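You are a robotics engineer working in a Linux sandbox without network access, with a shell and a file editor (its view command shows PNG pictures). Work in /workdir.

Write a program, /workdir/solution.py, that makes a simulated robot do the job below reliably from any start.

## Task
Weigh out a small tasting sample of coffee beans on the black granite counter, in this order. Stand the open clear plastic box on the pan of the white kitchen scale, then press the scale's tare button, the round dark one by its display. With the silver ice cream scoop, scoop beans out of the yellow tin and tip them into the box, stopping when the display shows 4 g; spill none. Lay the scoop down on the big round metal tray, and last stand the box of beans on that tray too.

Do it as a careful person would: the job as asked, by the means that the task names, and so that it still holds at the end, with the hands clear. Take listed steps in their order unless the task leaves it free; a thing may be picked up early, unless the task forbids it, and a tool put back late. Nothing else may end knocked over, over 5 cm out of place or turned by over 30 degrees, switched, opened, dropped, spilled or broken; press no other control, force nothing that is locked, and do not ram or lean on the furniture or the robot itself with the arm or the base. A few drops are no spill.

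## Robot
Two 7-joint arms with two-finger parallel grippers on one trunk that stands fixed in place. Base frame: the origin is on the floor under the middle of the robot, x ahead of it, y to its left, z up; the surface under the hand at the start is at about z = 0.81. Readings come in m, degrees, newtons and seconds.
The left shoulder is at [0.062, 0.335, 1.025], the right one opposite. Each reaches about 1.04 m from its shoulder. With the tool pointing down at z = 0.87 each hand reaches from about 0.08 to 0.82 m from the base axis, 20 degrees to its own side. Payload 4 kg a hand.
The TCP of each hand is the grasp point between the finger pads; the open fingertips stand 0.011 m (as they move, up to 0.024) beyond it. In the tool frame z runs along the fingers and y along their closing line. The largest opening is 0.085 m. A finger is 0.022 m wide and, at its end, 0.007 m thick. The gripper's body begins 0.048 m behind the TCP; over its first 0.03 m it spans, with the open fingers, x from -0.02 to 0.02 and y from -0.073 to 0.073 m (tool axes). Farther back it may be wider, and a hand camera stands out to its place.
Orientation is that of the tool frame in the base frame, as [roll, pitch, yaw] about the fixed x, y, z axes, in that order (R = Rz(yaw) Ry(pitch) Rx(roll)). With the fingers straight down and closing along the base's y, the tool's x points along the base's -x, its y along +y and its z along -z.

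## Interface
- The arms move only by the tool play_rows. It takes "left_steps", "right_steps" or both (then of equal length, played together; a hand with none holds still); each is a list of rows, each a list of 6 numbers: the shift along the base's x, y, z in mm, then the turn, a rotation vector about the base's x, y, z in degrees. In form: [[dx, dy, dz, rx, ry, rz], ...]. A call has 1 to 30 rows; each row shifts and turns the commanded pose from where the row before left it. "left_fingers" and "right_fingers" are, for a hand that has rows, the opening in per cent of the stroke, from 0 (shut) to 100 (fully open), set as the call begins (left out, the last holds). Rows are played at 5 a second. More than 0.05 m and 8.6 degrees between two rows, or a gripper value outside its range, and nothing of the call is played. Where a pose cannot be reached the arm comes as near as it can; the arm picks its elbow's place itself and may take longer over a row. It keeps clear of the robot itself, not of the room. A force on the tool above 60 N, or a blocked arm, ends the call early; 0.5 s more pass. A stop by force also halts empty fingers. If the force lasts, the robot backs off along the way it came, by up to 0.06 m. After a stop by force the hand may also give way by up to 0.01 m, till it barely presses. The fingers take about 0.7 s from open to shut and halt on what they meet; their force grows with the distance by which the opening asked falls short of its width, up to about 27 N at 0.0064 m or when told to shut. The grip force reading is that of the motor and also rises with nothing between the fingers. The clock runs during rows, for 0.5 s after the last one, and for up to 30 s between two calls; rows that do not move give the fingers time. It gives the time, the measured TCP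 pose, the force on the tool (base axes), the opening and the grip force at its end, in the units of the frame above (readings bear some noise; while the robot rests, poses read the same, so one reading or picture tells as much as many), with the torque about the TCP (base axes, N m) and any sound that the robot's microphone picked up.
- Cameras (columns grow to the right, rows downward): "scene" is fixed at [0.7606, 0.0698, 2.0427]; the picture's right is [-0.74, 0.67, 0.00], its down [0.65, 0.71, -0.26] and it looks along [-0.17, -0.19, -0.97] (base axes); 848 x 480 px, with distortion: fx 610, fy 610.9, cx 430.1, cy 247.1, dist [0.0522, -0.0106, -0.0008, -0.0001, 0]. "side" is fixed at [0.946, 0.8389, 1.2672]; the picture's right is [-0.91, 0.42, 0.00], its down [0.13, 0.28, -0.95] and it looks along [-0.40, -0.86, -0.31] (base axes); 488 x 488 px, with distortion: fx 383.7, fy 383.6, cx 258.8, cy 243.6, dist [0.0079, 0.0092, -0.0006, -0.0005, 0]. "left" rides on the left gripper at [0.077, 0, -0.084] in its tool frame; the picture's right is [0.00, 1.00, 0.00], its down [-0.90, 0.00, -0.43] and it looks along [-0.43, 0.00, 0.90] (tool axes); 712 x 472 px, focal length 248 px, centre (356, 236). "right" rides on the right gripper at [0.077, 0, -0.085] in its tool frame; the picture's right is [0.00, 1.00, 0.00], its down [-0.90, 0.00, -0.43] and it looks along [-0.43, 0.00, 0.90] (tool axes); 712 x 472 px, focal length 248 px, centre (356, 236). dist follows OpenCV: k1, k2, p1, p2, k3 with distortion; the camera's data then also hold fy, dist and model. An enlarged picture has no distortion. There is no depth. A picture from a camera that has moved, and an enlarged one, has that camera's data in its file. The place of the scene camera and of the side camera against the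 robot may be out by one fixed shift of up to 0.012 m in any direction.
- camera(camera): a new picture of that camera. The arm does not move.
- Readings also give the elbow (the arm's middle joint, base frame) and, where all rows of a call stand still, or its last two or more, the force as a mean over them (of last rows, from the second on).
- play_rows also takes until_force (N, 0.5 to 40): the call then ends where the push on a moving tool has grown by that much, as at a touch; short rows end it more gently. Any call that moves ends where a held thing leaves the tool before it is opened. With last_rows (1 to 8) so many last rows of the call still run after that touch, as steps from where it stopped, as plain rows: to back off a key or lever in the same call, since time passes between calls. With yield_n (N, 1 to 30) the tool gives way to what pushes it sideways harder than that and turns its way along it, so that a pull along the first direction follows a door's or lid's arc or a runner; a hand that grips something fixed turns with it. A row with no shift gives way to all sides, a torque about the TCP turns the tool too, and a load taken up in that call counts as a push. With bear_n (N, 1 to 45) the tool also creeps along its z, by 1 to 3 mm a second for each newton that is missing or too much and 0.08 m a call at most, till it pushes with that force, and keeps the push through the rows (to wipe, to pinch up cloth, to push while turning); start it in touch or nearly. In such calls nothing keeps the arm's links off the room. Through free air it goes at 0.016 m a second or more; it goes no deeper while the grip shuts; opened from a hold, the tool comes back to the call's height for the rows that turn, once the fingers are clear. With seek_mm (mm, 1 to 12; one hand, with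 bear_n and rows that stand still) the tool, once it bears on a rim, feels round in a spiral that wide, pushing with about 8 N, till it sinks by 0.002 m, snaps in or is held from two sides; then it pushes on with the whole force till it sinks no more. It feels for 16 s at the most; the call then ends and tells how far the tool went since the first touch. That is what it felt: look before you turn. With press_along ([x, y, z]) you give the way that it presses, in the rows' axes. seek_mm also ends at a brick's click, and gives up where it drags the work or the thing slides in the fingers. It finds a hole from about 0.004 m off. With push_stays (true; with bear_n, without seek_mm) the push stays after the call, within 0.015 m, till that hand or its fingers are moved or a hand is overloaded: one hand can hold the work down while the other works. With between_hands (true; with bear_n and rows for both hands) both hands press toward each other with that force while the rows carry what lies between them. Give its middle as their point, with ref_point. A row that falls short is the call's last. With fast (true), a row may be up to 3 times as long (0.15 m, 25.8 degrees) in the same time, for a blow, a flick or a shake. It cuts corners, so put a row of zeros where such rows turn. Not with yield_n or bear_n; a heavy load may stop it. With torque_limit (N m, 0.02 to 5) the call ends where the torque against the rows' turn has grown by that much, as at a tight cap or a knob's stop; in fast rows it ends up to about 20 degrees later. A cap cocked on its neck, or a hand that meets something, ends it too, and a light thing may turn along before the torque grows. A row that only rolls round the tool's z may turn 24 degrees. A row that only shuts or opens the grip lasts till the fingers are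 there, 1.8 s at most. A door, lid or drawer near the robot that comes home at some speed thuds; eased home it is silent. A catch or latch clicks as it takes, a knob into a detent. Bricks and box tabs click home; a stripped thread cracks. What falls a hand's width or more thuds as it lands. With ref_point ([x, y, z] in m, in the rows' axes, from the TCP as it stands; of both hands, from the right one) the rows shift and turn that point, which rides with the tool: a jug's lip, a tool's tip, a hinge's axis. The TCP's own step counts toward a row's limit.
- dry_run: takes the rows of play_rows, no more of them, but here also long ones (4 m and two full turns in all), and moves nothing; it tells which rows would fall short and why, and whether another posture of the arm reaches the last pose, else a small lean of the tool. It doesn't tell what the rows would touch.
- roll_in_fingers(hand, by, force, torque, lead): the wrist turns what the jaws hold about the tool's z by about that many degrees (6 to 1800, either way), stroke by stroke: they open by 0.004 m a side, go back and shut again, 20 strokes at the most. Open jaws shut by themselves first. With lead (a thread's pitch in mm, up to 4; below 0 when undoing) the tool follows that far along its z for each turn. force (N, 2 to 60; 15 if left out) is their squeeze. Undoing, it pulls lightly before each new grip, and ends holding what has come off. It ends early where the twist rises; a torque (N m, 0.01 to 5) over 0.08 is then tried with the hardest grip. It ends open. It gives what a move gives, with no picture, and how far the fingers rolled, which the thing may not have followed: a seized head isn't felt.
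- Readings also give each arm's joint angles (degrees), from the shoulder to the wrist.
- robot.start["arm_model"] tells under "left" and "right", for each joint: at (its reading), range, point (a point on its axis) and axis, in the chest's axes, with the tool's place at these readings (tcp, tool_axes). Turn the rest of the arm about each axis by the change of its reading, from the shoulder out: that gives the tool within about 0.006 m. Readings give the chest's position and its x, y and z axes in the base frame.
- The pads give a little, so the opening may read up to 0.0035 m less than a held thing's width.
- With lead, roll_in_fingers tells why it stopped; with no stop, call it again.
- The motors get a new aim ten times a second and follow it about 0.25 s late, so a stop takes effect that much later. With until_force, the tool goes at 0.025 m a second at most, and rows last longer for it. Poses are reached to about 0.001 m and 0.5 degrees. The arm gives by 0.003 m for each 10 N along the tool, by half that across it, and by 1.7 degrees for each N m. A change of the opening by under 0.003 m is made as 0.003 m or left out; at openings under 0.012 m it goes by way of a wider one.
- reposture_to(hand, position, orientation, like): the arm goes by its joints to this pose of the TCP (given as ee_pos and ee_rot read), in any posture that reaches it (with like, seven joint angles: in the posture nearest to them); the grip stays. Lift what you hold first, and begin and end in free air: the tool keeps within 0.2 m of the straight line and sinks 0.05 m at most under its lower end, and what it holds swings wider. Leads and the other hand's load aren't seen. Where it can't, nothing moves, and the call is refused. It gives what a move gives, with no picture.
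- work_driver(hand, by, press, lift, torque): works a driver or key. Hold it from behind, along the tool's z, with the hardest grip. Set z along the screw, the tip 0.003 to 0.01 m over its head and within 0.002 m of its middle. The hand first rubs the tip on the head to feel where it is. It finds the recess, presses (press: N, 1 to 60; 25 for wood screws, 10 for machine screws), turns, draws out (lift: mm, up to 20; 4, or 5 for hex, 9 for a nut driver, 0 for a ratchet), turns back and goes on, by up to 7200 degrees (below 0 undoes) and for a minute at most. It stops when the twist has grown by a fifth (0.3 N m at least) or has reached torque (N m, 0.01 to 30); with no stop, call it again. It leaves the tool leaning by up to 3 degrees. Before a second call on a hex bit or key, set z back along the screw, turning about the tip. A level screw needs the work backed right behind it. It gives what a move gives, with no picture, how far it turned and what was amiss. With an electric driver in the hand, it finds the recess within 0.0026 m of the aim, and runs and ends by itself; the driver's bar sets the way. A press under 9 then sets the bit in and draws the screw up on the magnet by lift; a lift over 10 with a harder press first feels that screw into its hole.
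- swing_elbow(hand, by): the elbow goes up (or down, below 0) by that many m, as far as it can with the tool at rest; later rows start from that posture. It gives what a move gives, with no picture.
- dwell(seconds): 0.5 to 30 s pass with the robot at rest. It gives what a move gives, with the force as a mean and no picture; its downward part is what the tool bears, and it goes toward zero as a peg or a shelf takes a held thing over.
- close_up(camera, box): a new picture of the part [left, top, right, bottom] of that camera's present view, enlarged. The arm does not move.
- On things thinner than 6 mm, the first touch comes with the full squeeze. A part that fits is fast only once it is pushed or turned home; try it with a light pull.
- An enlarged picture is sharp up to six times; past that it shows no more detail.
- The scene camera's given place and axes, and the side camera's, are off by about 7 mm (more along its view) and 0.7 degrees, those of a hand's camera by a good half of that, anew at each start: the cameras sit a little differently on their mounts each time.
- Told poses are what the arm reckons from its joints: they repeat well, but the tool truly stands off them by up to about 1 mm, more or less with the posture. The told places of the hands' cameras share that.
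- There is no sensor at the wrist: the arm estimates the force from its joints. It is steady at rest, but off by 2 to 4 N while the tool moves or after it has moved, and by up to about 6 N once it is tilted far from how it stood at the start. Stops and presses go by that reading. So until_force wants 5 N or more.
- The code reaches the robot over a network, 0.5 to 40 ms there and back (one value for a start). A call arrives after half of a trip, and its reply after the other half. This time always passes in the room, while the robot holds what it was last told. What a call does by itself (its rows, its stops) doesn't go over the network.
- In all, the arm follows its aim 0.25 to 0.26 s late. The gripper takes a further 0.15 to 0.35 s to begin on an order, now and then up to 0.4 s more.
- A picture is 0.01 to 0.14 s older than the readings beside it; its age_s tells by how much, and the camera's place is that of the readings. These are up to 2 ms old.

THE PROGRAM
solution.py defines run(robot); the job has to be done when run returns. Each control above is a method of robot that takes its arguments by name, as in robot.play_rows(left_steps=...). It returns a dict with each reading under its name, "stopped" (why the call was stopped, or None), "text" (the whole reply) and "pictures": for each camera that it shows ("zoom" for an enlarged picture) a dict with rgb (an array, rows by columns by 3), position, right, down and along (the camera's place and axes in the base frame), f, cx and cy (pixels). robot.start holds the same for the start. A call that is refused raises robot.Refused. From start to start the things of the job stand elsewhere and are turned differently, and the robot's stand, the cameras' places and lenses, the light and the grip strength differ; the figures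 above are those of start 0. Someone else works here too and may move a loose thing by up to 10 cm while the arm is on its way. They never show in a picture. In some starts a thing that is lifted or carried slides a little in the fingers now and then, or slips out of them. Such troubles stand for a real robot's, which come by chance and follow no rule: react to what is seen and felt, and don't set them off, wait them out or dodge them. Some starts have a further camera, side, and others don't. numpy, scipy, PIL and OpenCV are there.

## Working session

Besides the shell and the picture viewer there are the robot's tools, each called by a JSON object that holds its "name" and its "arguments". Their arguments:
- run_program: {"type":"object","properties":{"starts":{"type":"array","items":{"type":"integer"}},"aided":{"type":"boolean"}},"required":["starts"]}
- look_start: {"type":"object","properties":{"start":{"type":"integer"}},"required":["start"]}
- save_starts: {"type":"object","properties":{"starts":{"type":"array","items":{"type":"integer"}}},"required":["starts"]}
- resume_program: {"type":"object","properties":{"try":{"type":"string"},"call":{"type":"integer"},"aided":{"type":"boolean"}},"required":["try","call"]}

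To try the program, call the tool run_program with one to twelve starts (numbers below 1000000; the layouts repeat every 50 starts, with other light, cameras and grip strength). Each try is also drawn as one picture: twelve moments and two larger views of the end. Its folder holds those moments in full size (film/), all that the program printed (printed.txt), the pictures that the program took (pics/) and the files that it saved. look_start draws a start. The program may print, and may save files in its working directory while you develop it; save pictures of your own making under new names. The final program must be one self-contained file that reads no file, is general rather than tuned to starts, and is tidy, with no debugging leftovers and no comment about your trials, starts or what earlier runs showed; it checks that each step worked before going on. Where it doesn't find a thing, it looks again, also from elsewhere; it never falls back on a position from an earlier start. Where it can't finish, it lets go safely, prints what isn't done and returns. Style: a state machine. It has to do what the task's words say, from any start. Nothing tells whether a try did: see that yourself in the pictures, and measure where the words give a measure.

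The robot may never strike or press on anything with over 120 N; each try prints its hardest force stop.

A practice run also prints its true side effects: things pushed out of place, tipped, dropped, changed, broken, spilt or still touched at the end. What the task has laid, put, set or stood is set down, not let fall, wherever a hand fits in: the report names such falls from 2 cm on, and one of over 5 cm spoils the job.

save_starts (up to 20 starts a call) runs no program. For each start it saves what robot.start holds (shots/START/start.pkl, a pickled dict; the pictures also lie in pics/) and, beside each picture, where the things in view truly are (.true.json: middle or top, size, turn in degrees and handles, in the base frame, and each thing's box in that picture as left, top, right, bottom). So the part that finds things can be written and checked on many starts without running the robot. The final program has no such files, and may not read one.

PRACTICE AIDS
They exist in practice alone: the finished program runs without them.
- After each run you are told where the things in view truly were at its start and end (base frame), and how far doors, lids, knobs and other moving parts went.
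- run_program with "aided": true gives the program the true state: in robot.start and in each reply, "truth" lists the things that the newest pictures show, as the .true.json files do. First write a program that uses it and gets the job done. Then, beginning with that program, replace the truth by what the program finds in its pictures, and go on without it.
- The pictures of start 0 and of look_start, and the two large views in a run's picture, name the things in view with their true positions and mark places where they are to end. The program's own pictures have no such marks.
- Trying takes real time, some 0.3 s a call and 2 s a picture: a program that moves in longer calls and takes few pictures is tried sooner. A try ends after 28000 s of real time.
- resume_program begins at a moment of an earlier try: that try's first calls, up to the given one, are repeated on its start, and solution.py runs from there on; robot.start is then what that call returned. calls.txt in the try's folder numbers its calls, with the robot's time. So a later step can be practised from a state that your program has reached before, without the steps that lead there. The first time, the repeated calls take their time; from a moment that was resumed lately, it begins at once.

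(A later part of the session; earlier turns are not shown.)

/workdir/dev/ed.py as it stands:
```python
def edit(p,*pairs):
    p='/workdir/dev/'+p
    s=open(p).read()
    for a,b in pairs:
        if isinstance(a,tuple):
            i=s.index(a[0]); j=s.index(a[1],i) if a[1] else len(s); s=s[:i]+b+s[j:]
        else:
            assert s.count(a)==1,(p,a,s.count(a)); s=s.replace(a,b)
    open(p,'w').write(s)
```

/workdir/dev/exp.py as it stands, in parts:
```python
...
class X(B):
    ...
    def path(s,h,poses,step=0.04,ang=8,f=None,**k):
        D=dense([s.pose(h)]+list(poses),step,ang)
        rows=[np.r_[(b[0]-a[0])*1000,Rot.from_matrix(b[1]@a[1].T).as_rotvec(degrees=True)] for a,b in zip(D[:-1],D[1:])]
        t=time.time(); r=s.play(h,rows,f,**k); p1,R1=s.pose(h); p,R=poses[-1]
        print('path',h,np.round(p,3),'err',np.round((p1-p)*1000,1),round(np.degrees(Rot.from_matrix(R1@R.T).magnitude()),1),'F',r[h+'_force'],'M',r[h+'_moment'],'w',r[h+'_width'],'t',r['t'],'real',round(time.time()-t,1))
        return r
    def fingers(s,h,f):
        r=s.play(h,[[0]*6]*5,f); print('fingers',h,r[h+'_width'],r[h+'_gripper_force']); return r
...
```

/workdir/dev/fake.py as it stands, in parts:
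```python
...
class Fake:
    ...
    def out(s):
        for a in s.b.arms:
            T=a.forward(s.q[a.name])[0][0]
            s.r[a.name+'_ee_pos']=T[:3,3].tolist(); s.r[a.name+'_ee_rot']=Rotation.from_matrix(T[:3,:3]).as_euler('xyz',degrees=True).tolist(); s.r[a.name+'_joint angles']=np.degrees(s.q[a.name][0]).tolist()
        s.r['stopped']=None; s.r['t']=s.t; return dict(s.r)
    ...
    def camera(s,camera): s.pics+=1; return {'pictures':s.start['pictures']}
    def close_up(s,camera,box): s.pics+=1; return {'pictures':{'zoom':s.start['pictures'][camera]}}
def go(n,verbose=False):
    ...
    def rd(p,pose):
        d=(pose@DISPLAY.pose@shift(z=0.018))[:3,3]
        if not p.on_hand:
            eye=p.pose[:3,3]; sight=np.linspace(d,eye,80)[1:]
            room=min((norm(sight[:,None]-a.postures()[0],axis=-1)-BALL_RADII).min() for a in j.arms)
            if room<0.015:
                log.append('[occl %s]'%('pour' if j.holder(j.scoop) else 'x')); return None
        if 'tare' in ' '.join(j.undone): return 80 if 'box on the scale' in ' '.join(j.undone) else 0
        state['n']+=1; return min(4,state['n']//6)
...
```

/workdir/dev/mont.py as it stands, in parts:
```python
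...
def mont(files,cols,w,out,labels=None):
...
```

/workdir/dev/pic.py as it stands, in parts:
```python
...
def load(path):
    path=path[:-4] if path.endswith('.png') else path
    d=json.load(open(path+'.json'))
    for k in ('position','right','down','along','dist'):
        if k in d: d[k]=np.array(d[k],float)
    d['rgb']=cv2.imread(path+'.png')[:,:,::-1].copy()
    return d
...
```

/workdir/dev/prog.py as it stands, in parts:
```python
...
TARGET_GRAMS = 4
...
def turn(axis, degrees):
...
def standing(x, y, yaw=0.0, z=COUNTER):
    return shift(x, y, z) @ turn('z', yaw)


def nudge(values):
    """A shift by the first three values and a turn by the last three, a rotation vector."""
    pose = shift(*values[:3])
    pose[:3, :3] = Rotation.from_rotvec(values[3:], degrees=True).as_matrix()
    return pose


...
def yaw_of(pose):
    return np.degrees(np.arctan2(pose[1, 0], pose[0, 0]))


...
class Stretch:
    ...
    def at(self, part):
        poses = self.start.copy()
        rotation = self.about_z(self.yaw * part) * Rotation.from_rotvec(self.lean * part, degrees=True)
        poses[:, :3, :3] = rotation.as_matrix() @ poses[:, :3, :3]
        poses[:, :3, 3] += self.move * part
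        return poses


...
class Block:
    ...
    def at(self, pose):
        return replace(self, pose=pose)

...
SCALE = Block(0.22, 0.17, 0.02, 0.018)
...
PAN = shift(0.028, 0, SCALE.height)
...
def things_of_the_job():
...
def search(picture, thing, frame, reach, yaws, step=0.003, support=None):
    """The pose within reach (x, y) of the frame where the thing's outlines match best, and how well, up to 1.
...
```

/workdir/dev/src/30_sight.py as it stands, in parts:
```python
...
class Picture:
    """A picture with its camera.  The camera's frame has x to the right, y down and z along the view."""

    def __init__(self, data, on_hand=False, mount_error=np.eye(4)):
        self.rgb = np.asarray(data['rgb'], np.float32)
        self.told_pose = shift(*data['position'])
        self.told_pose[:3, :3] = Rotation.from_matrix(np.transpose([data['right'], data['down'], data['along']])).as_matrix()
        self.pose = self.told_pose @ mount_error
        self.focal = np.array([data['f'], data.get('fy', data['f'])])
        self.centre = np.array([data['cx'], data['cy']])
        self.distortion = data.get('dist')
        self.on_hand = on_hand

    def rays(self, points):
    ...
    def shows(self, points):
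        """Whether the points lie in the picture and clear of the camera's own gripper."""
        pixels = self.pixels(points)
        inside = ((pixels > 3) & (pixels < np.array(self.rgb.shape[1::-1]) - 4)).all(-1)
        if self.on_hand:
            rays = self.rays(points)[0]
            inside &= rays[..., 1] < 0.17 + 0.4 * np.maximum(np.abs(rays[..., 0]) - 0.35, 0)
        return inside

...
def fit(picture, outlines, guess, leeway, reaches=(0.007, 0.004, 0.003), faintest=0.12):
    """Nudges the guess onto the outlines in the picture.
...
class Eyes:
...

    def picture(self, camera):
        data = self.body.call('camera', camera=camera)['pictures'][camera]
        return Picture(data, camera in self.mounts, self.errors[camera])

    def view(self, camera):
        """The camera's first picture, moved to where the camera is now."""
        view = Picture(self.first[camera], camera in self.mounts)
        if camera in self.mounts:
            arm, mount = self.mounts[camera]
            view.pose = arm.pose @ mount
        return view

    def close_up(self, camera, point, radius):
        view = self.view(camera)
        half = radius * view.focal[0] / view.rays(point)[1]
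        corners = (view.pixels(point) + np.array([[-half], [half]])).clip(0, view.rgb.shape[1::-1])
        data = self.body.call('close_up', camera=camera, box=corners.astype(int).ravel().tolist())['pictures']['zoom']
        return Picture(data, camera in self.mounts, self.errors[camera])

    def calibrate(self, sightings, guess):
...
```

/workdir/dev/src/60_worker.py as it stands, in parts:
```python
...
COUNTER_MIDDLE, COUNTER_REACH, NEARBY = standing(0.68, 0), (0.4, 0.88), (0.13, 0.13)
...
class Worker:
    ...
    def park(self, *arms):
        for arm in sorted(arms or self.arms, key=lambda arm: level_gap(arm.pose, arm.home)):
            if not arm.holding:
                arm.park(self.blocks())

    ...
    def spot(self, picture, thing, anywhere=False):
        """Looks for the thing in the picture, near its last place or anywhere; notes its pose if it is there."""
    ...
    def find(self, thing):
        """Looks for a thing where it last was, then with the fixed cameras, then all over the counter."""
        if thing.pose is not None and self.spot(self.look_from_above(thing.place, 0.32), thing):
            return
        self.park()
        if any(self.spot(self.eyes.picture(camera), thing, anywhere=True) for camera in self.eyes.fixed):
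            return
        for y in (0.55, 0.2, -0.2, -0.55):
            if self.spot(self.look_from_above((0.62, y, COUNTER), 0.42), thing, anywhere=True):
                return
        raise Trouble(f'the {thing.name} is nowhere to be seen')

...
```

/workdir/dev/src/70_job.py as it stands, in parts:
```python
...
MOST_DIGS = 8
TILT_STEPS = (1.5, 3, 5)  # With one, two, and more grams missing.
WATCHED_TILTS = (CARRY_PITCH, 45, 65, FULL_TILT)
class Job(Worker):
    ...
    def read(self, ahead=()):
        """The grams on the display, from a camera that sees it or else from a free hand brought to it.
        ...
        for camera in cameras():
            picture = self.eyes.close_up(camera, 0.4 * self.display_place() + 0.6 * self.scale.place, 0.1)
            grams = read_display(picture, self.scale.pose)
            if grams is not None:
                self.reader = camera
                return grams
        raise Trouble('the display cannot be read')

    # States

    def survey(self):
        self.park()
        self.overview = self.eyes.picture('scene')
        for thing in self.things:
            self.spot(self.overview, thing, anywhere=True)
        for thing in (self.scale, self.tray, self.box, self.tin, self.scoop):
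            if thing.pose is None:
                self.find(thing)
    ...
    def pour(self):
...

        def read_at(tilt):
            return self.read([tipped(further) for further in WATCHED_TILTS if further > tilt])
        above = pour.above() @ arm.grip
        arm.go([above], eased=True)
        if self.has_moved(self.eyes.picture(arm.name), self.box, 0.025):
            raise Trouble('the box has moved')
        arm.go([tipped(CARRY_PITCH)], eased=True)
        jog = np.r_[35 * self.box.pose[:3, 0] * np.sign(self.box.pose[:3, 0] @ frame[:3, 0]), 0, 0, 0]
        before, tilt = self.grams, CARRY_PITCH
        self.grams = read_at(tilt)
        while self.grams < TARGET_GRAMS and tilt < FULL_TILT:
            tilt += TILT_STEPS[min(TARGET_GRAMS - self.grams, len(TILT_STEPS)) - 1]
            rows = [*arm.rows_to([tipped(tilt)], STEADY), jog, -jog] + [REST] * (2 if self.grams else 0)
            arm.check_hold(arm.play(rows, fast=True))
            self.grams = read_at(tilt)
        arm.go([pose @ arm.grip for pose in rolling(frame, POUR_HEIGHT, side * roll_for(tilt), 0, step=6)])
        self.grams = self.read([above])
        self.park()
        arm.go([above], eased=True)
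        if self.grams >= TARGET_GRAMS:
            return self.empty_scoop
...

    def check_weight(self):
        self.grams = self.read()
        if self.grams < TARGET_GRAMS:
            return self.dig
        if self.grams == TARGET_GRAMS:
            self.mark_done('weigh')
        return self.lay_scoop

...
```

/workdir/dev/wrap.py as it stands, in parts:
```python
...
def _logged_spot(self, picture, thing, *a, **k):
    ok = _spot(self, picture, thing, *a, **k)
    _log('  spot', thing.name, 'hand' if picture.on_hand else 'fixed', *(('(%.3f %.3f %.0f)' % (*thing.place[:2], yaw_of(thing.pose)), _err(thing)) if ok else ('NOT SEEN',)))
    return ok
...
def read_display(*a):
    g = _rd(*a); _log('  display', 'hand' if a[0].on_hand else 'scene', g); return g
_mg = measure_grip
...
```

View /workdir/runs/015_start16/film.png

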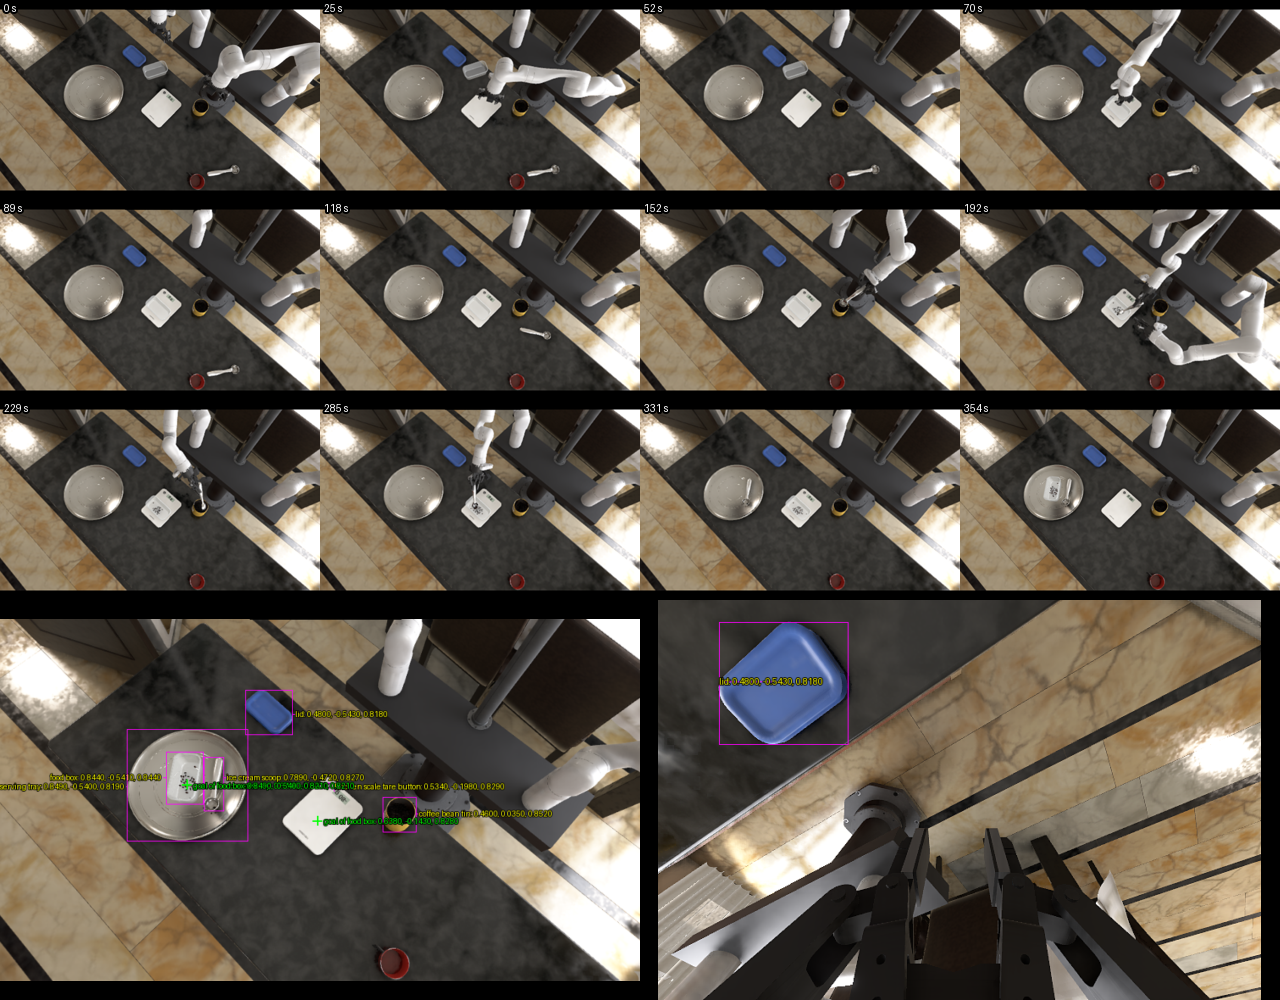

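```bash
cd /workdir; ls runs/015_start16/pics | tr '\n' ' ' | cut -c1-1500; echo; grep -n "^1[12][0-9]" runs/015_start16/calls.txt | cut -c1-200 | tail -14; cat dev/mont.py dev/pic.py
```

```text
000_left.json 000_left.png 000_right.json 000_right.png 000_scene.json 000_scene.png 000_side.json 000_side.png 004_scene.json 004_scene.png 005_zoom.json 005_zoom.png 008_left.json 008_left.png 011_left.json 011_left.png 013_left.json 013_left.png 017_right.json 017_right.png 020_right.json 020_right.png 022_right.json 022_right.png 025_scene.json 025_scene.png 027_right.json 027_right.png 034_right.json 034_right.png 039_zoom.json 039_zoom.png 041_right.json 041_right.png 042_zoom.json 042_zoom.png 045_right.json 045_right.png 050_zoom.json 050_zoom.png 052_zoom.json 052_zoom.png 056_left.json 056_left.png 072_right.json 072_right.png 076_left.json 076_left.png 080_right.json 080_right.png 086_right.json 086_right.png 088_zoom.json 088_zoom.png 092_zoom.json 092_zoom.png 095_zoom.json 095_zoom.png 099_right.json 099_right.png 101_zoom.json 101_zoom.png 103_left.json 103_left.png 104_zoom.json 104_zoom.png 107_zoom.json 107_zoom.png 109_zoom.json 109_zoom.png 111_zoom.json 111_zoom.png 113_zoom.json 113_zoom.png 115_zoom.json 115_zoom.png 117_zoom.json 117_zoom.png 119_zoom.json 119_zoom.png 122_zoom.json 122_zoom.png 124_zoom.json 124_zoom.png 126_zoom.json 126_zoom.png 128_zoom.json 128_zoom.png 130_zoom.json 130_zoom.png 132_zoom.json 132_zoom.png 134_zoom.json 134_zoom.png 137_zoom.json 137_zoom.png 139_zoom.json 139_zoom.png 141_zoom.json 141_zoom.png 143_zoom.json 143_zoom.png 145_zoom.json 145_zoom.png 150_right.json 150_right.png 152_zoom.json 152_zoom.png 160_zoom.j

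116:116 206.9 s play_rows
117:117 206.9 s close_up
118:118 208.5 s play_rows
119:119 208.5 s close_up
120:120 212.1 s play_rows
121:121 212.1 s close_up
122:122 216.5 s play_rows
123:123 218.1 s play_rows
124:124 221.2 s play_rows
125:125 221.2 s camera
126:126 224.6 s play_rows
127:127 224.7 s close_up
128:128 229.3 s play_rows
129:129 230.6 s play_rows
import sys,cv2,numpy as np
def mont(files,cols,w,out,labels=None):
    ims=[]
    for i,f in enumerate(files):
        im=cv2.imread(f) if isinstance(f,str) else f
        h=int(round(im.shape[0]*w/im.shape[1]))
        im=cv2.resize(im,(w,h),interpolation=cv2.INTER_AREA if w<im.shape[1] else cv2.INTER_CUBIC)
        lab=labels[i] if labels else (f[-28:] if isinstance(f,str) else str(i))
        cv2.putText(im,lab,(4,14),cv2.FONT_HERSHEY_SIMPLEX,0.45,(0,255,255),1)
        ims.append(im)
    H=max(i.shape[0] for i in ims)
    ims=[cv2.copyMakeBorder(i,0,H-i.shape[0],0,0,cv2.BORDER_CONSTANT) for i in ims]
    while len(ims)%cols: ims.append(np.zeros_like(ims[0]))
    cv2.imwrite(out,np.vstack([np.hstack(ims[i:i+cols]) for i in range(0,len(ims),cols)]))
if __name__=='__main__':
    mont(sys.argv[4:],int(sys.argv[2]),int(sys.argv[3]),sys.argv[1])
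import json,cv2,numpy as np
def load(path):
    path=path[:-4] if path.endswith('.png') else path
    d=json.load(open(path+'.json'))
    for k in ('position','right','down','along','dist'):
        if k in d: d[k]=np.array(d[k],float)
    d['rgb']=cv2.imread(path+'.png')[:,:,::-1].copy()
    return d
def proj(pic,P):
    d=np.asarray(P,float)-pic['position']; z=d@pic['along']
    x=(d@pic['right'])/z; y=(d@pic['down'])/z
    if 'dist' in pic:
        k1,k2,p1,p2,k3=pic['dist']; r2=x*x+y*y; g=1+k1*r2+k2*r2**2+k3*r2**3
        x,y=x*g+2*p1*x*y+p2*(r2+2*x*x), y*g+p1*(r2+2*y*y)+2*p2*x*y
    return np.stack([pic['cx']+pic['f']*x,pic['cy']+pic.get('fy',pic['f'])*y],-1)
def ortho(pic,c,z,half,res,yaw=0):
    hx,hy=half if np.ndim(half) else (half,half)
    u,v=np.meshgrid(np.arange(-hx,hx,res),np.arange(hy,-hy,-res))
    ca,sa=np.cos(np.radians(yaw)),np.sin(np.radians(yaw))
    P=np.stack([c[0]+ca*u-sa*v,c[1]+sa*u+ca*v,np.full_like(u,z)],-1)
    m=proj(pic,P).astype(np.float32)
    return cv2.remap(pic['rgb'],m[...,0],m[...,1],cv2.INTER_LINEAR)
def ray(pic,uv):
    d=pic['along']+pic['right']*(uv[0]-pic['cx'])/pic['f']+pic['down']*(uv[1]-pic['cy'])/pic['f']
    return d/np.linalg.norm(d)
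def onplane(pic,uv,z):
    d=ray(pic,uv); return pic['position']+d*(z-pic['position'][2])/d[2]
```

```bash
cd /workdir; sed -n '/^\[11[6-9]/p;/^\[12[0-3]/p' runs/015_start16/printed.txt | cut -c1-150; P=runs/015_start16/pics; ls $P | grep png | tail -n +52 | tr '\n' ' '; python dev/mont.py /tmp/m.png 4 400 $P/139_zoom.png $P/141_zoom.png $P/143_zoom.png $P/145_zoom.png $P/162_zoom.png $P/072_right.png $P/076_left.png $P/080_right.png
```

```text
[117 207s]   display hand 3
[119 208s]   display hand 3
[120 212s]   go right [564 -68 950] off 0.3 mm 0.5 w 27.0 q [ 60  37  32  84   9  54 -75]
[121 212s]   display hand 4
[122 216s]   go left [ 280  710 1070] off 0.9 mm 0.3 w 50.9 q [-87  22 -41  80  14  83  17] FORECAST OFF [ 5 -3 10  0 -5 -1  4]
[123 218s]   go right [ 564  -68 1027] off 0.4 mm 0.1 w 27.0 q [ 60  32  32  76  10  66 -72]
[123 218s] STATE empty_scoop cpu 24.5
145_zoom.png 150_right.png 152_zoom.png 160_zoom.png 163_zoom.png 165_right.png 167_zoom.png 170_zoom.png 174_zoom.png 177_right.png 179_zoom.png 181_zoom.png 183_zoom.png 186_zoom.png 188_zoom.png 190_zoom.png 192_zoom.png 194_zoom.png 196_zoom.png 198_zoom.png 200_zoom.png 202_zoom.png 205_zoom.png 207_zoom.png 209_zoom.png 212_right.png 214_zoom.png 222_zoom.png 224_zoom.png 225_scene.png 228_right.png 234_scene.png 236_right.png 241_right.png 247_scene.png [ WARN:0@0.069] global loadsave.cpp:275 findDecoder imread_('runs/015_start16/pics/162_zoom.png'): can't open/read file: check file path/integrity
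Traceback (most recent call last):
  File "/workdir/dev/mont.py", line 16, in <module>
    mont(sys.argv[4:],int(sys.argv[2]),int(sys.argv[3]),sys.argv[1])
    ~~~~^^^^^^^^^^^^^^^^^^^^^^^^^^^^^^^^^^^^^^^^^^^^^^^^^^^^^^^^^^^^
  File "/workdir/dev/mont.py", line 6, in mont
    h=int(round(im.shape[0]*w/im.shape[1]))
                ^^^^^^^^
AttributeError: 'NoneType' object has no attribute 'shape'
```

```bash
cd /workdir; P=runs/015_start16/pics; python dev/mont.py /tmp/m.png 4 400 $P/139_zoom.png $P/141_zoom.png $P/143_zoom.png $P/145_zoom.png $P/163_zoom.png $P/209_zoom.png $P/224_zoom.png $P/072_right.png $P/076_left.png $P/080_right.png $P/236_right.png $P/247_scene.png
```

```text
(no output)
```

View /tmp/m.png

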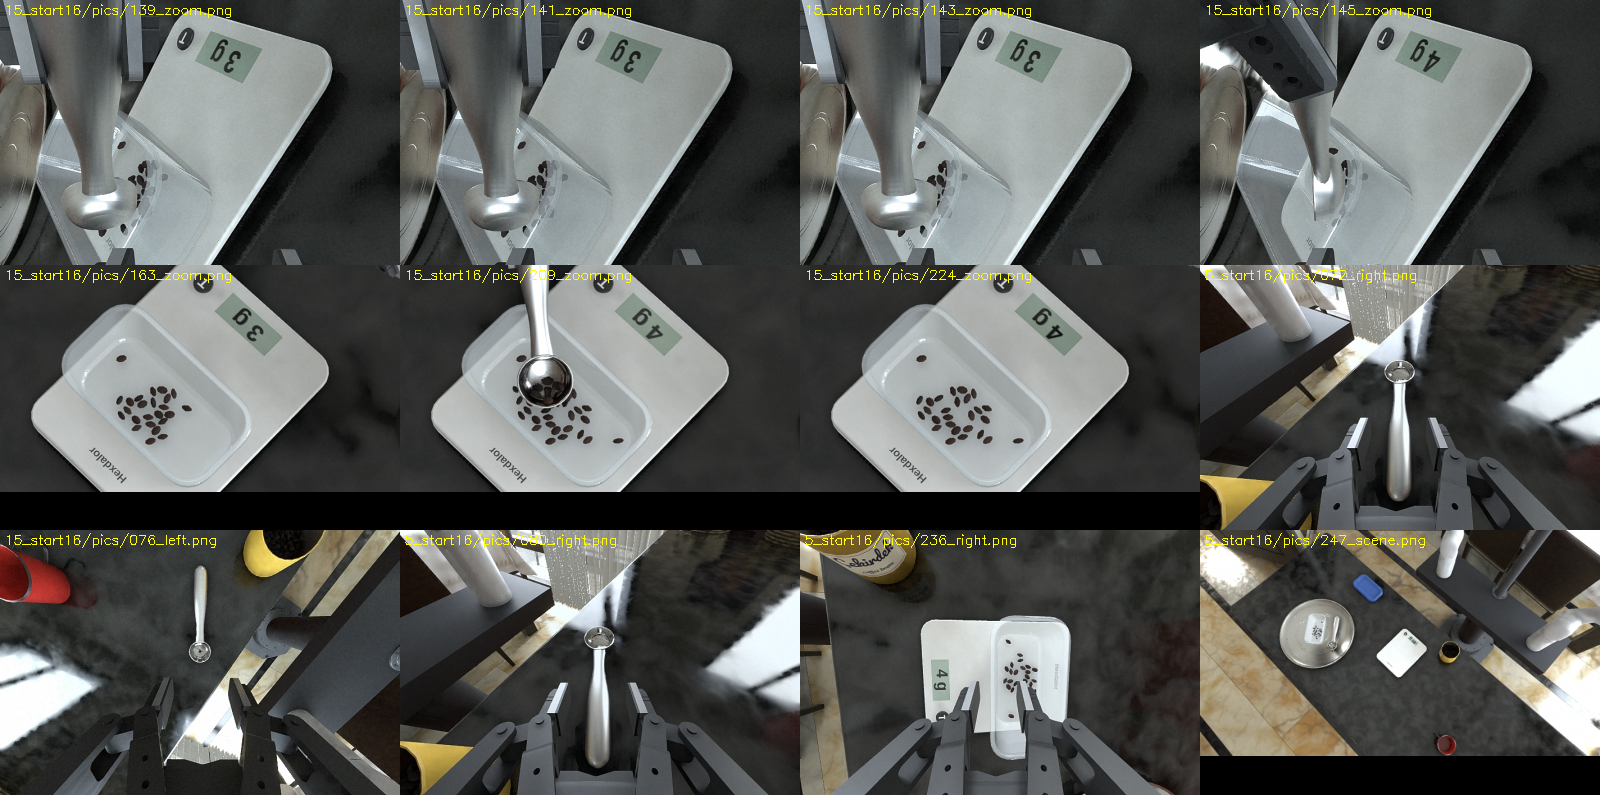

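```bash
cd /workdir; cat > dev/replay.py <<'E'
"""Maps a run's log to its pictures."""
import sys,re,glob,os
sys.path.insert(0,'/workdir/dev')
import numpy as np
from pic import load
import prog as S
from prog import *
def pictures(run):
    calls=[int(l.split()[0]) for l in open(f'{run}/calls.txt') if re.match(r'\d+ .* (camera|close_up)',l)]
    files=[f for f in sorted(glob.glob(f'{run}/pics/*.png')) if not os.path.basename(f).startswith('000')]
    assert len(calls)==len(files),(len(calls),len(files))
    return dict(zip(calls,files))
def mounts(run):
    M={}
    for l in open(f'{run}/printed.txt'):
        m=re.search(r'mount (\w+) \d+ \[(.*?)\] \[(.*?)\]',l)
        if m: M[m[1]]=nudge(np.r_[np.array(m[2].split(),float)/1000,np.array(m[3].split(','),float)])
    return M
def spots(run):
    """(call, file, thing, hand?, pose or None, last known pose, width)"""
    P=pictures(run); last={}; out=[]; w={'left':85,'right':85}
    for l in open(f'{run}/printed.txt'):
        m=re.search(r'go (left|right) .* w ([\d.]+)',l)
        if m: w[m[1]]=float(m[2])
        m=re.match(r'\[(\d+) \d+s\]\s+spot (\w+) (hand|fixed) (NOT SEEN|\((.*?)\))',l)
        if m and int(m[1]) in P:
            p=tuple(map(float,m[5].split())) if m[5] else None
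            f=P[int(m[1])]; cam=f[:-4].split('_')[-1]
            out.append((int(m[1]),f,m[2],m[3]=='hand',p,last.get(m[2]),w.get(cam,0)/1000))
            if p: last[m[2]]=p
    return out
if __name__=='__main__':
    for run in sys.argv[1:]:
        for s in spots(run):
            if s[4] is None or s[2]=='box': print(s)
E
python dev/replay.py runs/015_start{3,16,19,22}; python - <<'E'
import sys; sys.path.insert(0,'/workdir/dev')
from replay import *
from mont import mont
F=[]
for n in (3,16,19,22):
    F+=[s[1] for s in spots(f'runs/015_start{n}') if s[2]=='box' and s[3] and s[0]>60]
mont(F,4,400,'/tmp/m.png')
E
```

```text
(3, 'runs/015_start3/pics/004_scene.png', 'box', False, (0.404, -0.148, 139.0), None, 0.0)
(19, 'runs/015_start3/pics/025_scene.png', 'box', False, (0.413, -0.153, 138.0), (0.404, -0.148, 139.0), 0.0)
(21, 'runs/015_start3/pics/028_right.png', 'box', True, (0.41, -0.151, 138.0), (0.413, -0.153, 138.0), 0.034)
(72, 'runs/015_start3/pics/092_left.png', 'box', True, (0.682, 0.002, -90.0), (0.41, -0.151, 138.0), 0.0269)
(120, 'runs/015_start3/pics/146_left.png', 'box', True, None, (0.682, 0.002, -90.0), 0.0269)
(176, 'runs/015_start3/pics/207_right.png', 'box', True, (0.677, 0.002, -90.0), (0.682, 0.002, -90.0), 0.034)
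(186, 'runs/015_start3/pics/218_scene.png', 'box', False, (0.88, -0.289, -159.0), (0.677, 0.002, -90.0), 0.0)
(3, 'runs/015_start16/pics/004_scene.png', 'box', False, (0.456, -0.346, 154.0), None, 0.0)
(19, 'runs/015_start16/pics/025_scene.png', 'box', False, (0.466, -0.346, 153.0), (0.456, -0.346, 154.0), 0.0)
(21, 'runs/015_start16/pics/027_right.png', 'box', True, (0.466, -0.346, 153.0), (0.466, -0.346, 153.0), 0.0338)
(56, 'runs/015_start16/pics/072_right.png', 'scoop', True, None, (0.652, 0.387, 144.0), 0.0509)
(62, 'runs/015_start16/pics/080_right.png', 'scoop', True, None, (0.505, 0.21, 120.0), 0.0509)
(78, 'runs/015_start16/pics/099_right.png', 'box', True, (0.647, -0.142, 87.0), (0.466, -0.346, 153.0), 0.027)
(149, 'runs/015_start16/pics/177_right.png', 'box', True, None, (0.647, -0.142, 87.0), 0.027)
(204, 'runs/015_start16/pics/236_right.png', 'box', True, (0.648, -0.14, 93.0), (0.647, -0.142, 87.0), 0.0338)
(214, 'runs/015_start16/pics/247_scene.png', 'box', False, (0.842, -0.538, 39.0), (0.648, -0.14, 93.0), 0.0)
(3, 'runs/015_start19/pics/004_scene.png', 'box', False, (0.915, 0.055, 2.0), None, 0.0)
(19, 'runs/015_start19/pics/025_scene.png', 'box', False, (0.904, 0.054, 2.0), (0.915, 0.055, 2.0), 0.0)
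(23, 'runs/015_start19/pics/030_left.png', 'box', True, (0.904, 0.055, 2.0), (0.904, 0.054, 2.0), 0.034)
(72, 'runs/015_start19/pics/092_right.png', 'box', True, None, (0.904, 0.055, 2.0), 0.0268)
(127, 'runs/015_start19/pics/153_right.png', 'box', True, None, (0.904, 0.055, 2.0), 0.0268)
(172, 'runs/015_start19/pics/202_left.png', 'box', True, (0.745, -0.103, -90.0), (0.904, 0.055, 2.0), 0.034)
(183, 'runs/015_start19/pics/215_scene.png', 'box', False, (0.585, 0.459, -159.0), (0.745, -0.103, -90.0), 0.0)
(3, 'runs/015_start22/pics/004_scene.png', 'box', False, (0.391, -0.323, 79.0), None, 0.0)
(19, 'runs/015_start22/pics/025_scene.png', 'box', False, (0.384, -0.314, 78.0), (0.391, -0.323, 79.0), 0.0)
(21, 'runs/015_start22/pics/027_right.png', 'box', True, (0.389, -0.314, 79.0), (0.384, -0.314, 78.0), 0.0341)
(79, 'runs/015_start22/pics/099_right.png', 'box', True, None, (0.389, -0.314, 79.0), 0.0269)
(127, 'runs/015_start22/pics/152_right.png', 'box', True, None, (0.389, -0.314, 79.0), 0.0269)
(196, 'runs/015_start22/pics/227_right.png', 'box', True, None, (0.389, -0.314, 79.0), 0.0341)
(198, 'runs/015_start22/pics/229_right.png', 'box', True, None, (0.389, -0.314, 79.0), 0.0341)
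(200, 'runs/015_start22/pics/231_scene.png', 'box', False, (0.599, -0.146, 84.0), (0.389, -0.314, 79.0), 0.0)
(202, 'runs/015_start22/pics/233_right.png', 'box', True, None, (0.599, -0.146, 84.0), 0.0341)
(212, 'runs/015_start22/pics/244_scene.png', 'box', False, (0.772, -0.553, 42.0), (0.599, -0.146, 84.0), 0.0)
```

View /tmp/m.png

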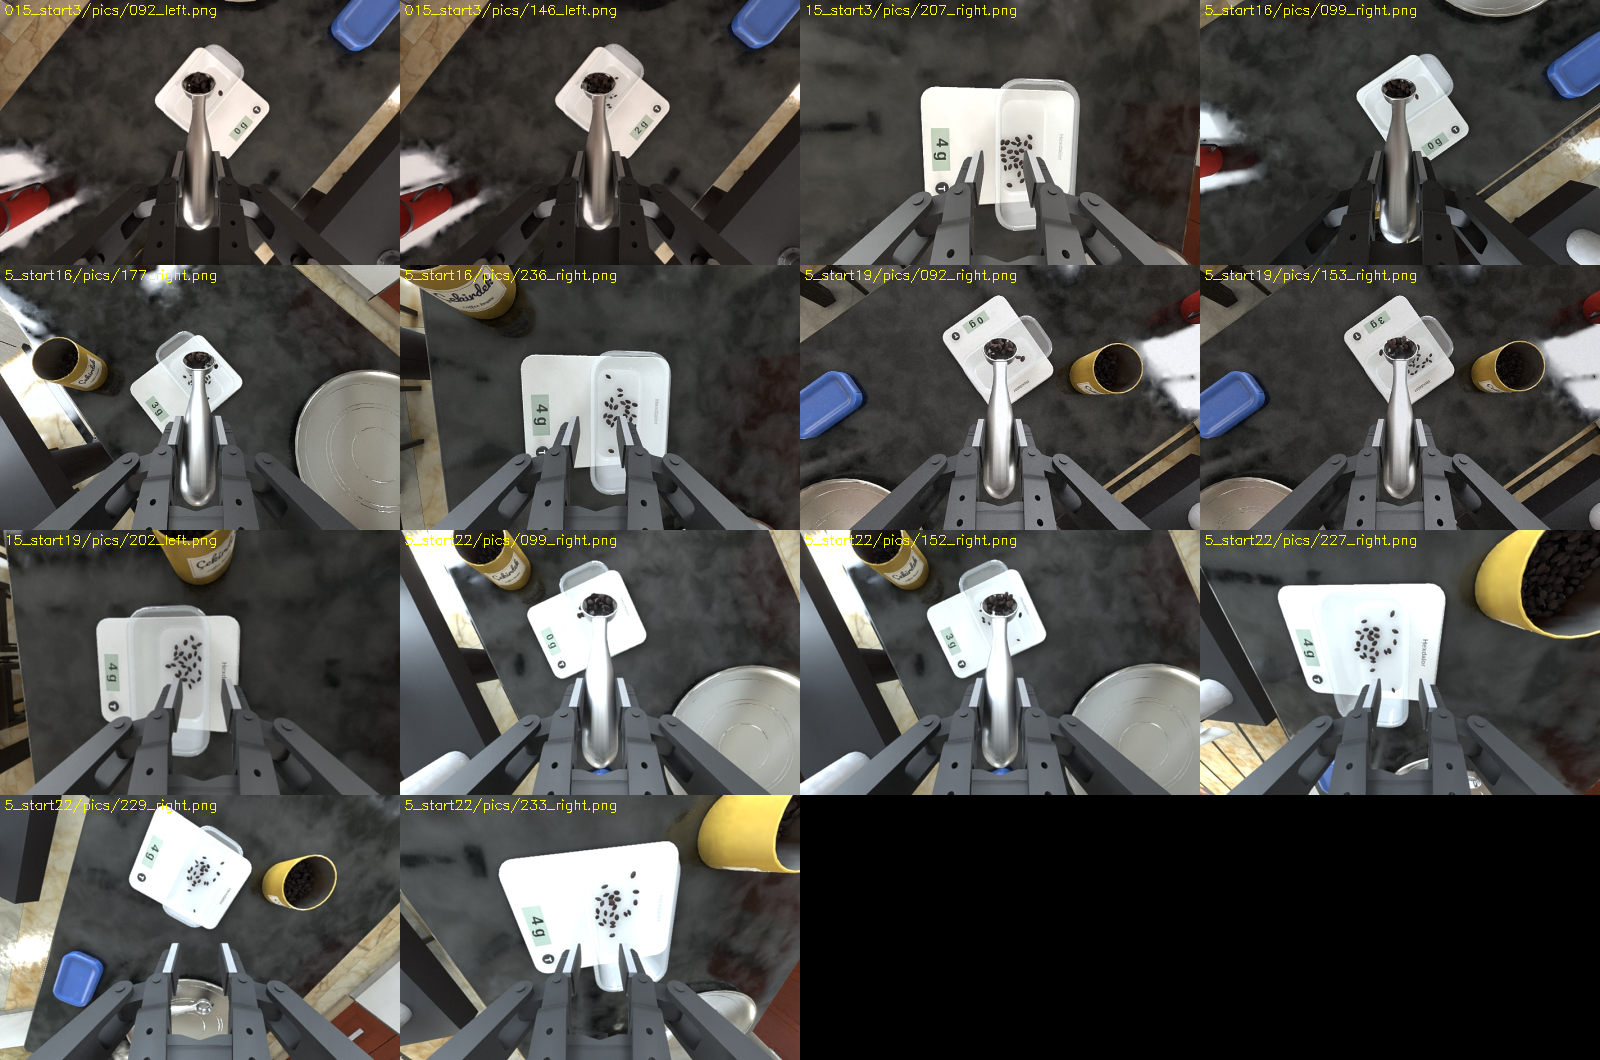

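```bash
cd /workdir; python - <<'E'
import sys; sys.path.insert(0,'/workdir/dev')
from replay import *
from mont import mont
F=[]
for n,c1,c2 in ((3,69,72),(16,75,78),(19,69,72),(22,76,79)):
    P=pictures(f'runs/015_start{n}')
    im=cv2.imread(P[c2]); z=load(P[c1]); 
    F+=[cv2.imread(P[c1]), im[90:210,266:446]]
mont(F,4,400,'/tmp/m.png')
E
```

```text
(no output)
```

View /tmp/m.png

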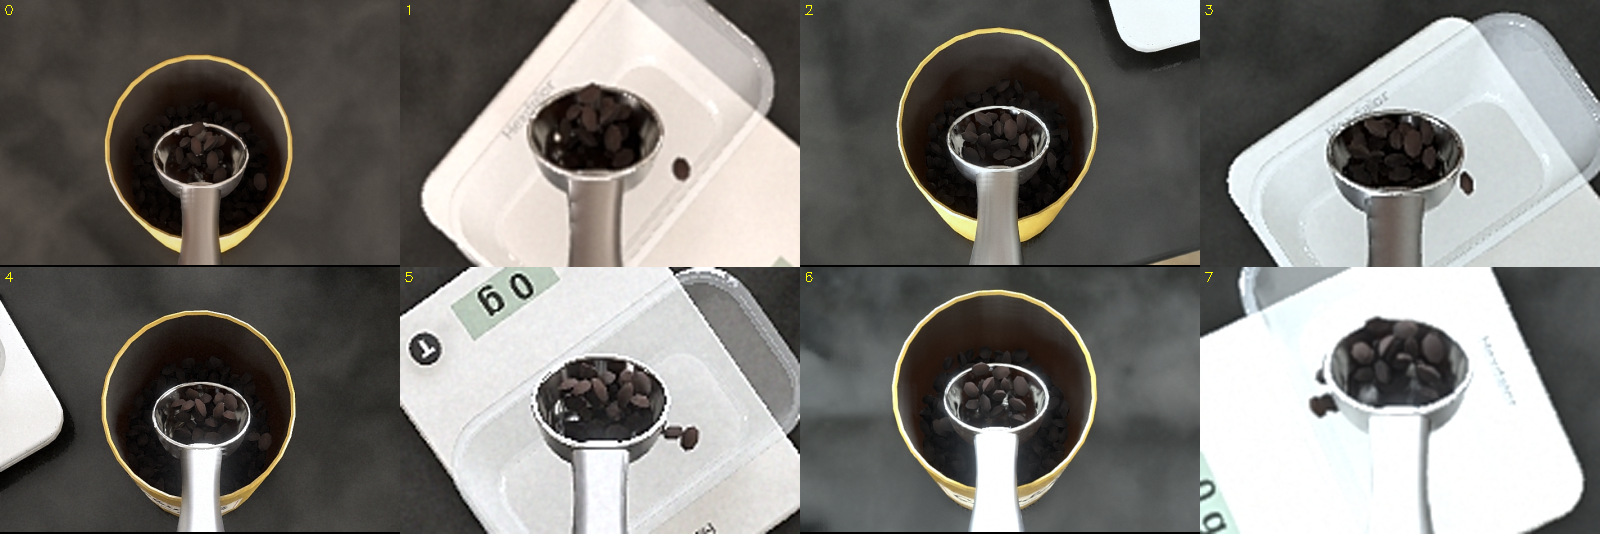

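```bash
cd /workdir/dev; python - <<'E'
from ed import edit
edit('src/30_sight.py',
('''    """A picture with its camera.  The camera's frame has x to the right, y down and z along the view."""

    def __init__(self, data, on_hand=False, mount_error=np.eye(4)):
''','''    """A picture with its camera, whose frame has x to the right, y down and z along the view.

    For a hand's camera, opening is the free width between the fingers.
    """

    def __init__(self, data, opening=None, mount_error=np.eye(4)):
'''),
("        self.on_hand = on_hand\n","        self.opening = opening\n"),
('''        if self.on_hand:
            rays = self.rays(points)[0]
            inside &= rays[..., 1] < 0.17 + 0.4 * np.maximum(np.abs(rays[..., 0]) - 0.35, 0)
''','''        if self.opening is not None:
            rays = self.rays(points)[0]
            aside, down = np.abs(rays[..., 0]), rays[..., 1]
            between_fingers = (aside < min(4.5 * (self.opening - 0.012), 0.18)) & (down < 0.65)
            inside &= between_fingers | (down < 0.17 + 0.4 * np.maximum(aside - 0.35, 0))
'''),
('''    def picture(self, camera):
        data = self.body.call('camera', camera=camera)['pictures'][camera]
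        return Picture(data, camera in self.mounts, self.errors[camera])
''','''    def develop(self, camera, data):
        arm = self.mounts[camera][0] if camera in self.mounts else None
        return Picture(data, arm and (0.0 if arm.holding else arm.width), self.errors[camera])

    def picture(self, camera):
        return self.develop(camera, self.body.call('camera', camera=camera)['pictures'][camera])
'''),
("        view = Picture(self.first[camera], camera in self.mounts)\n","        view = self.develop(camera, self.first[camera])\n"),
('''        data = self.body.call('close_up', camera=camera, box=corners.astype(int).ravel().tolist())['pictures']['zoom']
        return Picture(data, camera in self.mounts, self.errors[camera])
''','''        reply = self.body.call('close_up', camera=camera, box=corners.astype(int).ravel().tolist())
        return self.develop(camera, reply['pictures']['zoom'])
'''))
edit('src/60_worker.py',
('''        self.park()
        if any(self.spot(self.eyes.picture(camera), thing, anywhere=True) for camera in self.eyes.fixed):
''','''        self.park()
        if thing.pose is not None and self.spot(self.eyes.close_up('scene', thing.place, 0.2), thing):
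            return
        if any(self.spot(self.eyes.picture(camera), thing, anywhere=True) for camera in self.eyes.fixed):
'''))
edit('src/70_job.py',
('''    # States
''','''    def weigh(self, ahead=()):
        """Notes the grams on the display.  It may flicker between two values, so the target counts only if it stays."""
        self.grams = self.read(ahead)
        for _ in range(2):
            if self.grams == TARGET_GRAMS:
                self.body.call('dwell', seconds=0.7)
                self.grams = self.read(ahead)

    # States
'''),
('''        def read_at(tilt):
            return self.read([''','''        def weigh_at(tilt):
            self.weigh(['''),
("        self.grams = read_at(tilt)\n        while","        weigh_at(tilt)\n        while"),
("            self.grams = read_at(tilt)\n","            weigh_at(tilt)\n"),
("            tilt += TILT_STEPS[min(TARGET_GRAMS - self.grams, len(TILT_STEPS)) - 1]\n","            tilt += TILT_STEPS[min(TARGET_GRAMS - self.grams, 3 if self.digs == 1 else 2) - 1]\n"),
("TILT_STEPS = (1.5, 3, 5)  # With one, two, and more grams missing.","TILT_STEPS = (1.5, 3, 5)  # With one gram missing, with more, and with more in the first scoopful."),
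('''    def check_weight(self):
        self.grams = self.read()
''','''    def check_weight(self):
        self.weigh()
'''))
E
sed -i 's/picture.on_hand/picture.opening is not None/; s/a\[0\].on_hand/a[0].opening is not None/' wrap.py; sed -i 's/not p.on_hand/p.opening is None/' fake.py; python build.py; cd ..
cat > dev/t_spot.py <<'E'
import sys; sys.path.insert(0,'/workdir/dev')
from replay import *
things={t.name:t for t in things_of_the_job()}
for run in sys.argv[1:]:
    M=mounts(run); SS=spots(run); scale=[s[4] for s in SS if s[2]=='scale' and s[4]][-1]
    for call,f,name,hand,p,last,w in SS:
        cam=f[:-4].split('_')[-1]
        if not hand or cam=='zoom' or name not in('scoop','box','tin','scale') or not (p or last): continue
        if name!='scoop' and abs(w-0.027)<0.001 and name!='box': continue
        th=things[name]; out=[]
        near=standing(*(p or last)); sup=None
        if name=='box' and call>40: sup=SCALE.at(standing(*scale)); near=standing(*scale)@PAN@turn('z',90)
        for op in (0,w if abs(w-0.027)>0.001 else 0):
            pic=Picture(load(f),op,M[cam])
            if sup is not None:
                pose,m=search(pic,th,near,NEARBY,np.arange(0,180,3),0.002,sup); sh=0
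            else:
                g,m=search(pic,th,near,NEARBY,np.arange(0,th.period or 1,6)); pose,sh,_=fit(pic,th.outlines,g,[0.01,0.01,0,0,0,5*bool(th.period)])
            out.append('%.2f+%.2f (%.3f %.3f %4.0f)'%(m,sh,*pose[:2,3],yaw_of(pose)))
        print(run[-7:],call,name,'w%.0f'%(1000*w),' | '.join(out),p)
E
OMP_NUM_THREADS=1 python dev/t_spot.py runs/015_start{3,16,19,22}
```

```text
_start3 21 box w34 0.87+1.00 (0.410 -0.151  138) | 0.93+1.00 (0.410 -0.151  138) (0.41, -0.151, 138.0)
_start3 28 scale w7 0.84+0.93 (0.647 0.000    0) | 0.84+0.93 (0.647 0.000    0) (0.647, 0.0, 0.0)
_start3 34 scale w34 0.93+0.97 (0.648 -0.000    0) | 0.93+0.97 (0.648 -0.000    0) (0.648, -0.0, 0.0)
_start3 37 scale w0 0.77+0.92 (0.648 -0.000    0) | 0.77+0.92 (0.648 -0.000    0) (0.648, -0.0, 0.0)
_start3 46 scoop w51 0.80+0.93 (0.675 0.378  128) | 0.83+0.96 (0.675 0.378  128) (0.674, 0.378, 127.0)
_start3 56 scoop w51 0.74+0.93 (0.752 0.280   -0) | 0.85+0.91 (0.751 0.280   -1) (0.752, 0.28, -0.0)
_start3 72 box w27 0.46+0.00 (0.681 0.002   90) | 0.46+0.00 (0.681 0.002   90) (0.682, 0.002, -90.0)
_start3 76 scale w0 0.88+0.96 (0.649 0.000   -0) | 0.88+0.96 (0.649 0.000   -0) (0.649, 0.0, -0.0)
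_start3 120 box w27 0.43+0.00 (0.681 0.002   90) | 0.43+0.00 (0.681 0.002   90) None
_start3 124 scale w0 0.88+0.96 (0.649 0.000    0) | 0.88+0.96 (0.649 0.000    0) (0.649, 0.0, 0.0)
_start3 176 box w34 0.62+0.00 (0.677 0.002   90) | 0.69+0.00 (0.677 0.002   90) (0.677, 0.002, -90.0)
start16 21 box w34 0.85+1.00 (0.466 -0.346  153) | 0.90+1.00 (0.466 -0.346  153) (0.466, -0.346, 153.0)
start16 26 scale w7 0.85+0.98 (0.618 -0.141    0) | 0.85+0.98 (0.618 -0.141    0) (0.618, -0.141, 0.0)
start16 32 scale w34 0.92+0.97 (0.618 -0.141    0) | 0.92+0.97 (0.618 -0.141    0) (0.618, -0.141, 0.0)
start16 35 scale w0 0.74+0.94 (0.619 -0.142   -0) | 0.74+0.94 (0.619 -0.142   -0) (0.619, -0.142, -0.0)
start16 44 scoop w51 0.82+1.00 (0.652 0.387  144) | 0.84+1.00 (0.652 0.387  144) (0.652, 0.387, 144.0)
start16 56 scoop w51 0.52+0.17 (0.679 0.375 -110) | 0.52+0.17 (0.679 0.375 -110) None
start16 59 scoop w51 0.90+0.96 (0.505 0.210  120) | 0.90+0.96 (0.505 0.210  120) (0.505, 0.21, 120.0)
start16 62 scoop w51 0.57+0.31 (0.503 0.216  -59) | 0.80+0.43 (0.526 0.181  -61) None
start16 78 box w27 0.46+0.00 (0.648 -0.144   90) | 0.46+0.00 (0.648 -0.144   90) (0.647, -0.142, 87.0)
start16 82 scale w51 0.81+0.86 (0.620 -0.138   -0) | 0.83+0.84 (0.620 -0.138   -0) (0.62, -0.138, -0.0)
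start16 149 box w27 0.46+0.00 (0.648 -0.142   90) | 0.46+0.00 (0.648 -0.142   90) None
start16 204 box w34 0.48+0.00 (0.648 -0.142  -93) | 0.57+0.00 (0.644 -0.142   90) (0.648, -0.14, 93.0)
start19 23 box w34 0.77+1.00 (0.904 0.055    2) | 0.84+1.00 (0.904 0.055    2) (0.904, 0.055, 2.0)
start19 28 scale w7 0.67+0.86 (0.771 -0.100  180) | 0.67+0.86 (0.771 -0.100  180) (0.771, -0.1, 180.0)
start19 38 scale w0 0.58+0.89 (0.768 -0.099  180) | 0.58+0.89 (0.768 -0.099  180) (0.768, -0.099, 180.0)
start19 44 scale w0 0.87+0.98 (0.769 -0.099  180) | 0.87+0.98 (0.769 -0.099  180) (0.769, -0.099, 180.0)
start19 47 tin w30 0.56+0.88 (0.719 -0.279    0) | 0.59+0.91 (0.719 -0.279   -0) (0.719, -0.279, 0.0)
start19 56 scoop w51 0.76+0.99 (0.744 -0.406    6) | 0.86+0.94 (0.744 -0.406    6) (0.744, -0.407, 6.0)
start19 72 box w27 0.42+0.00 (0.743 -0.101  -90) | 0.42+0.00 (0.743 -0.101  -90) None
start19 127 box w27 0.41+0.00 (0.741 -0.101  -90) | 0.41+0.00 (0.741 -0.101  -90) None
start19 161 tin w30 0.63+1.00 (0.611 -0.253    0) | 0.67+1.00 (0.611 -0.253   -0) (0.611, -0.253, 0.0)
start19 172 box w34 0.63+0.00 (0.745 -0.103  -90) | 0.70+0.00 (0.745 -0.103  -90) (0.745, -0.103, -90.0)
start22 21 box w34 0.83+0.98 (0.389 -0.314   79) | 0.90+0.99 (0.389 -0.314   79) (0.389, -0.314, 79.0)
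start22 27 scale w7 0.78+0.59 (0.573 -0.143   -0) | 0.78+0.59 (0.573 -0.143   -0) (0.573, -0.143, -0.0)
start22 33 scale w0 0.81+0.70 (0.573 -0.142    0) | 0.81+0.70 (0.573 -0.142    0) (0.573, -0.142, 0.0)
start22 41 tin w30 0.72+0.87 (0.762 -0.058    0) | 0.78+0.88 (0.762 -0.058    0) (0.762, -0.058, -0.0)
start22 52 scoop w51 0.78+0.46 (0.556 0.360  150) | 0.81+0.94 (0.588 0.344  -26) (0.588, 0.344, -26.0)
start22 63 scoop w51 0.79+0.91 (0.506 0.210    0) | 0.89+0.86 (0.507 0.211   -1) (0.506, 0.21, 0.0)
start22 79 box w27 0.34+0.00 (0.623 -0.156   93) | 0.34+0.00 (0.623 -0.156   93) None
start22 127 box w27 0.40+0.00 (0.623 -0.158   93) | 0.40+0.00 (0.623 -0.158   93) None
start22 187 tin w30 0.68+0.86 (0.467 0.045   -0) | 0.75+0.89 (0.467 0.045    0) (0.467, 0.045, -0.0)
start22 196 box w34 0.43+0.00 (0.731 -0.014  -96) | 0.45+0.00 (0.597 -0.146   90) None
start22 198 box w34 0.35+0.00 (0.601 -0.142   90) | 0.35+0.00 (0.601 -0.142   90) None
start22 202 box w34 0.32+0.00 (0.713 -0.126  153) | 0.32+0.00 (0.713 -0.126  153) None
```

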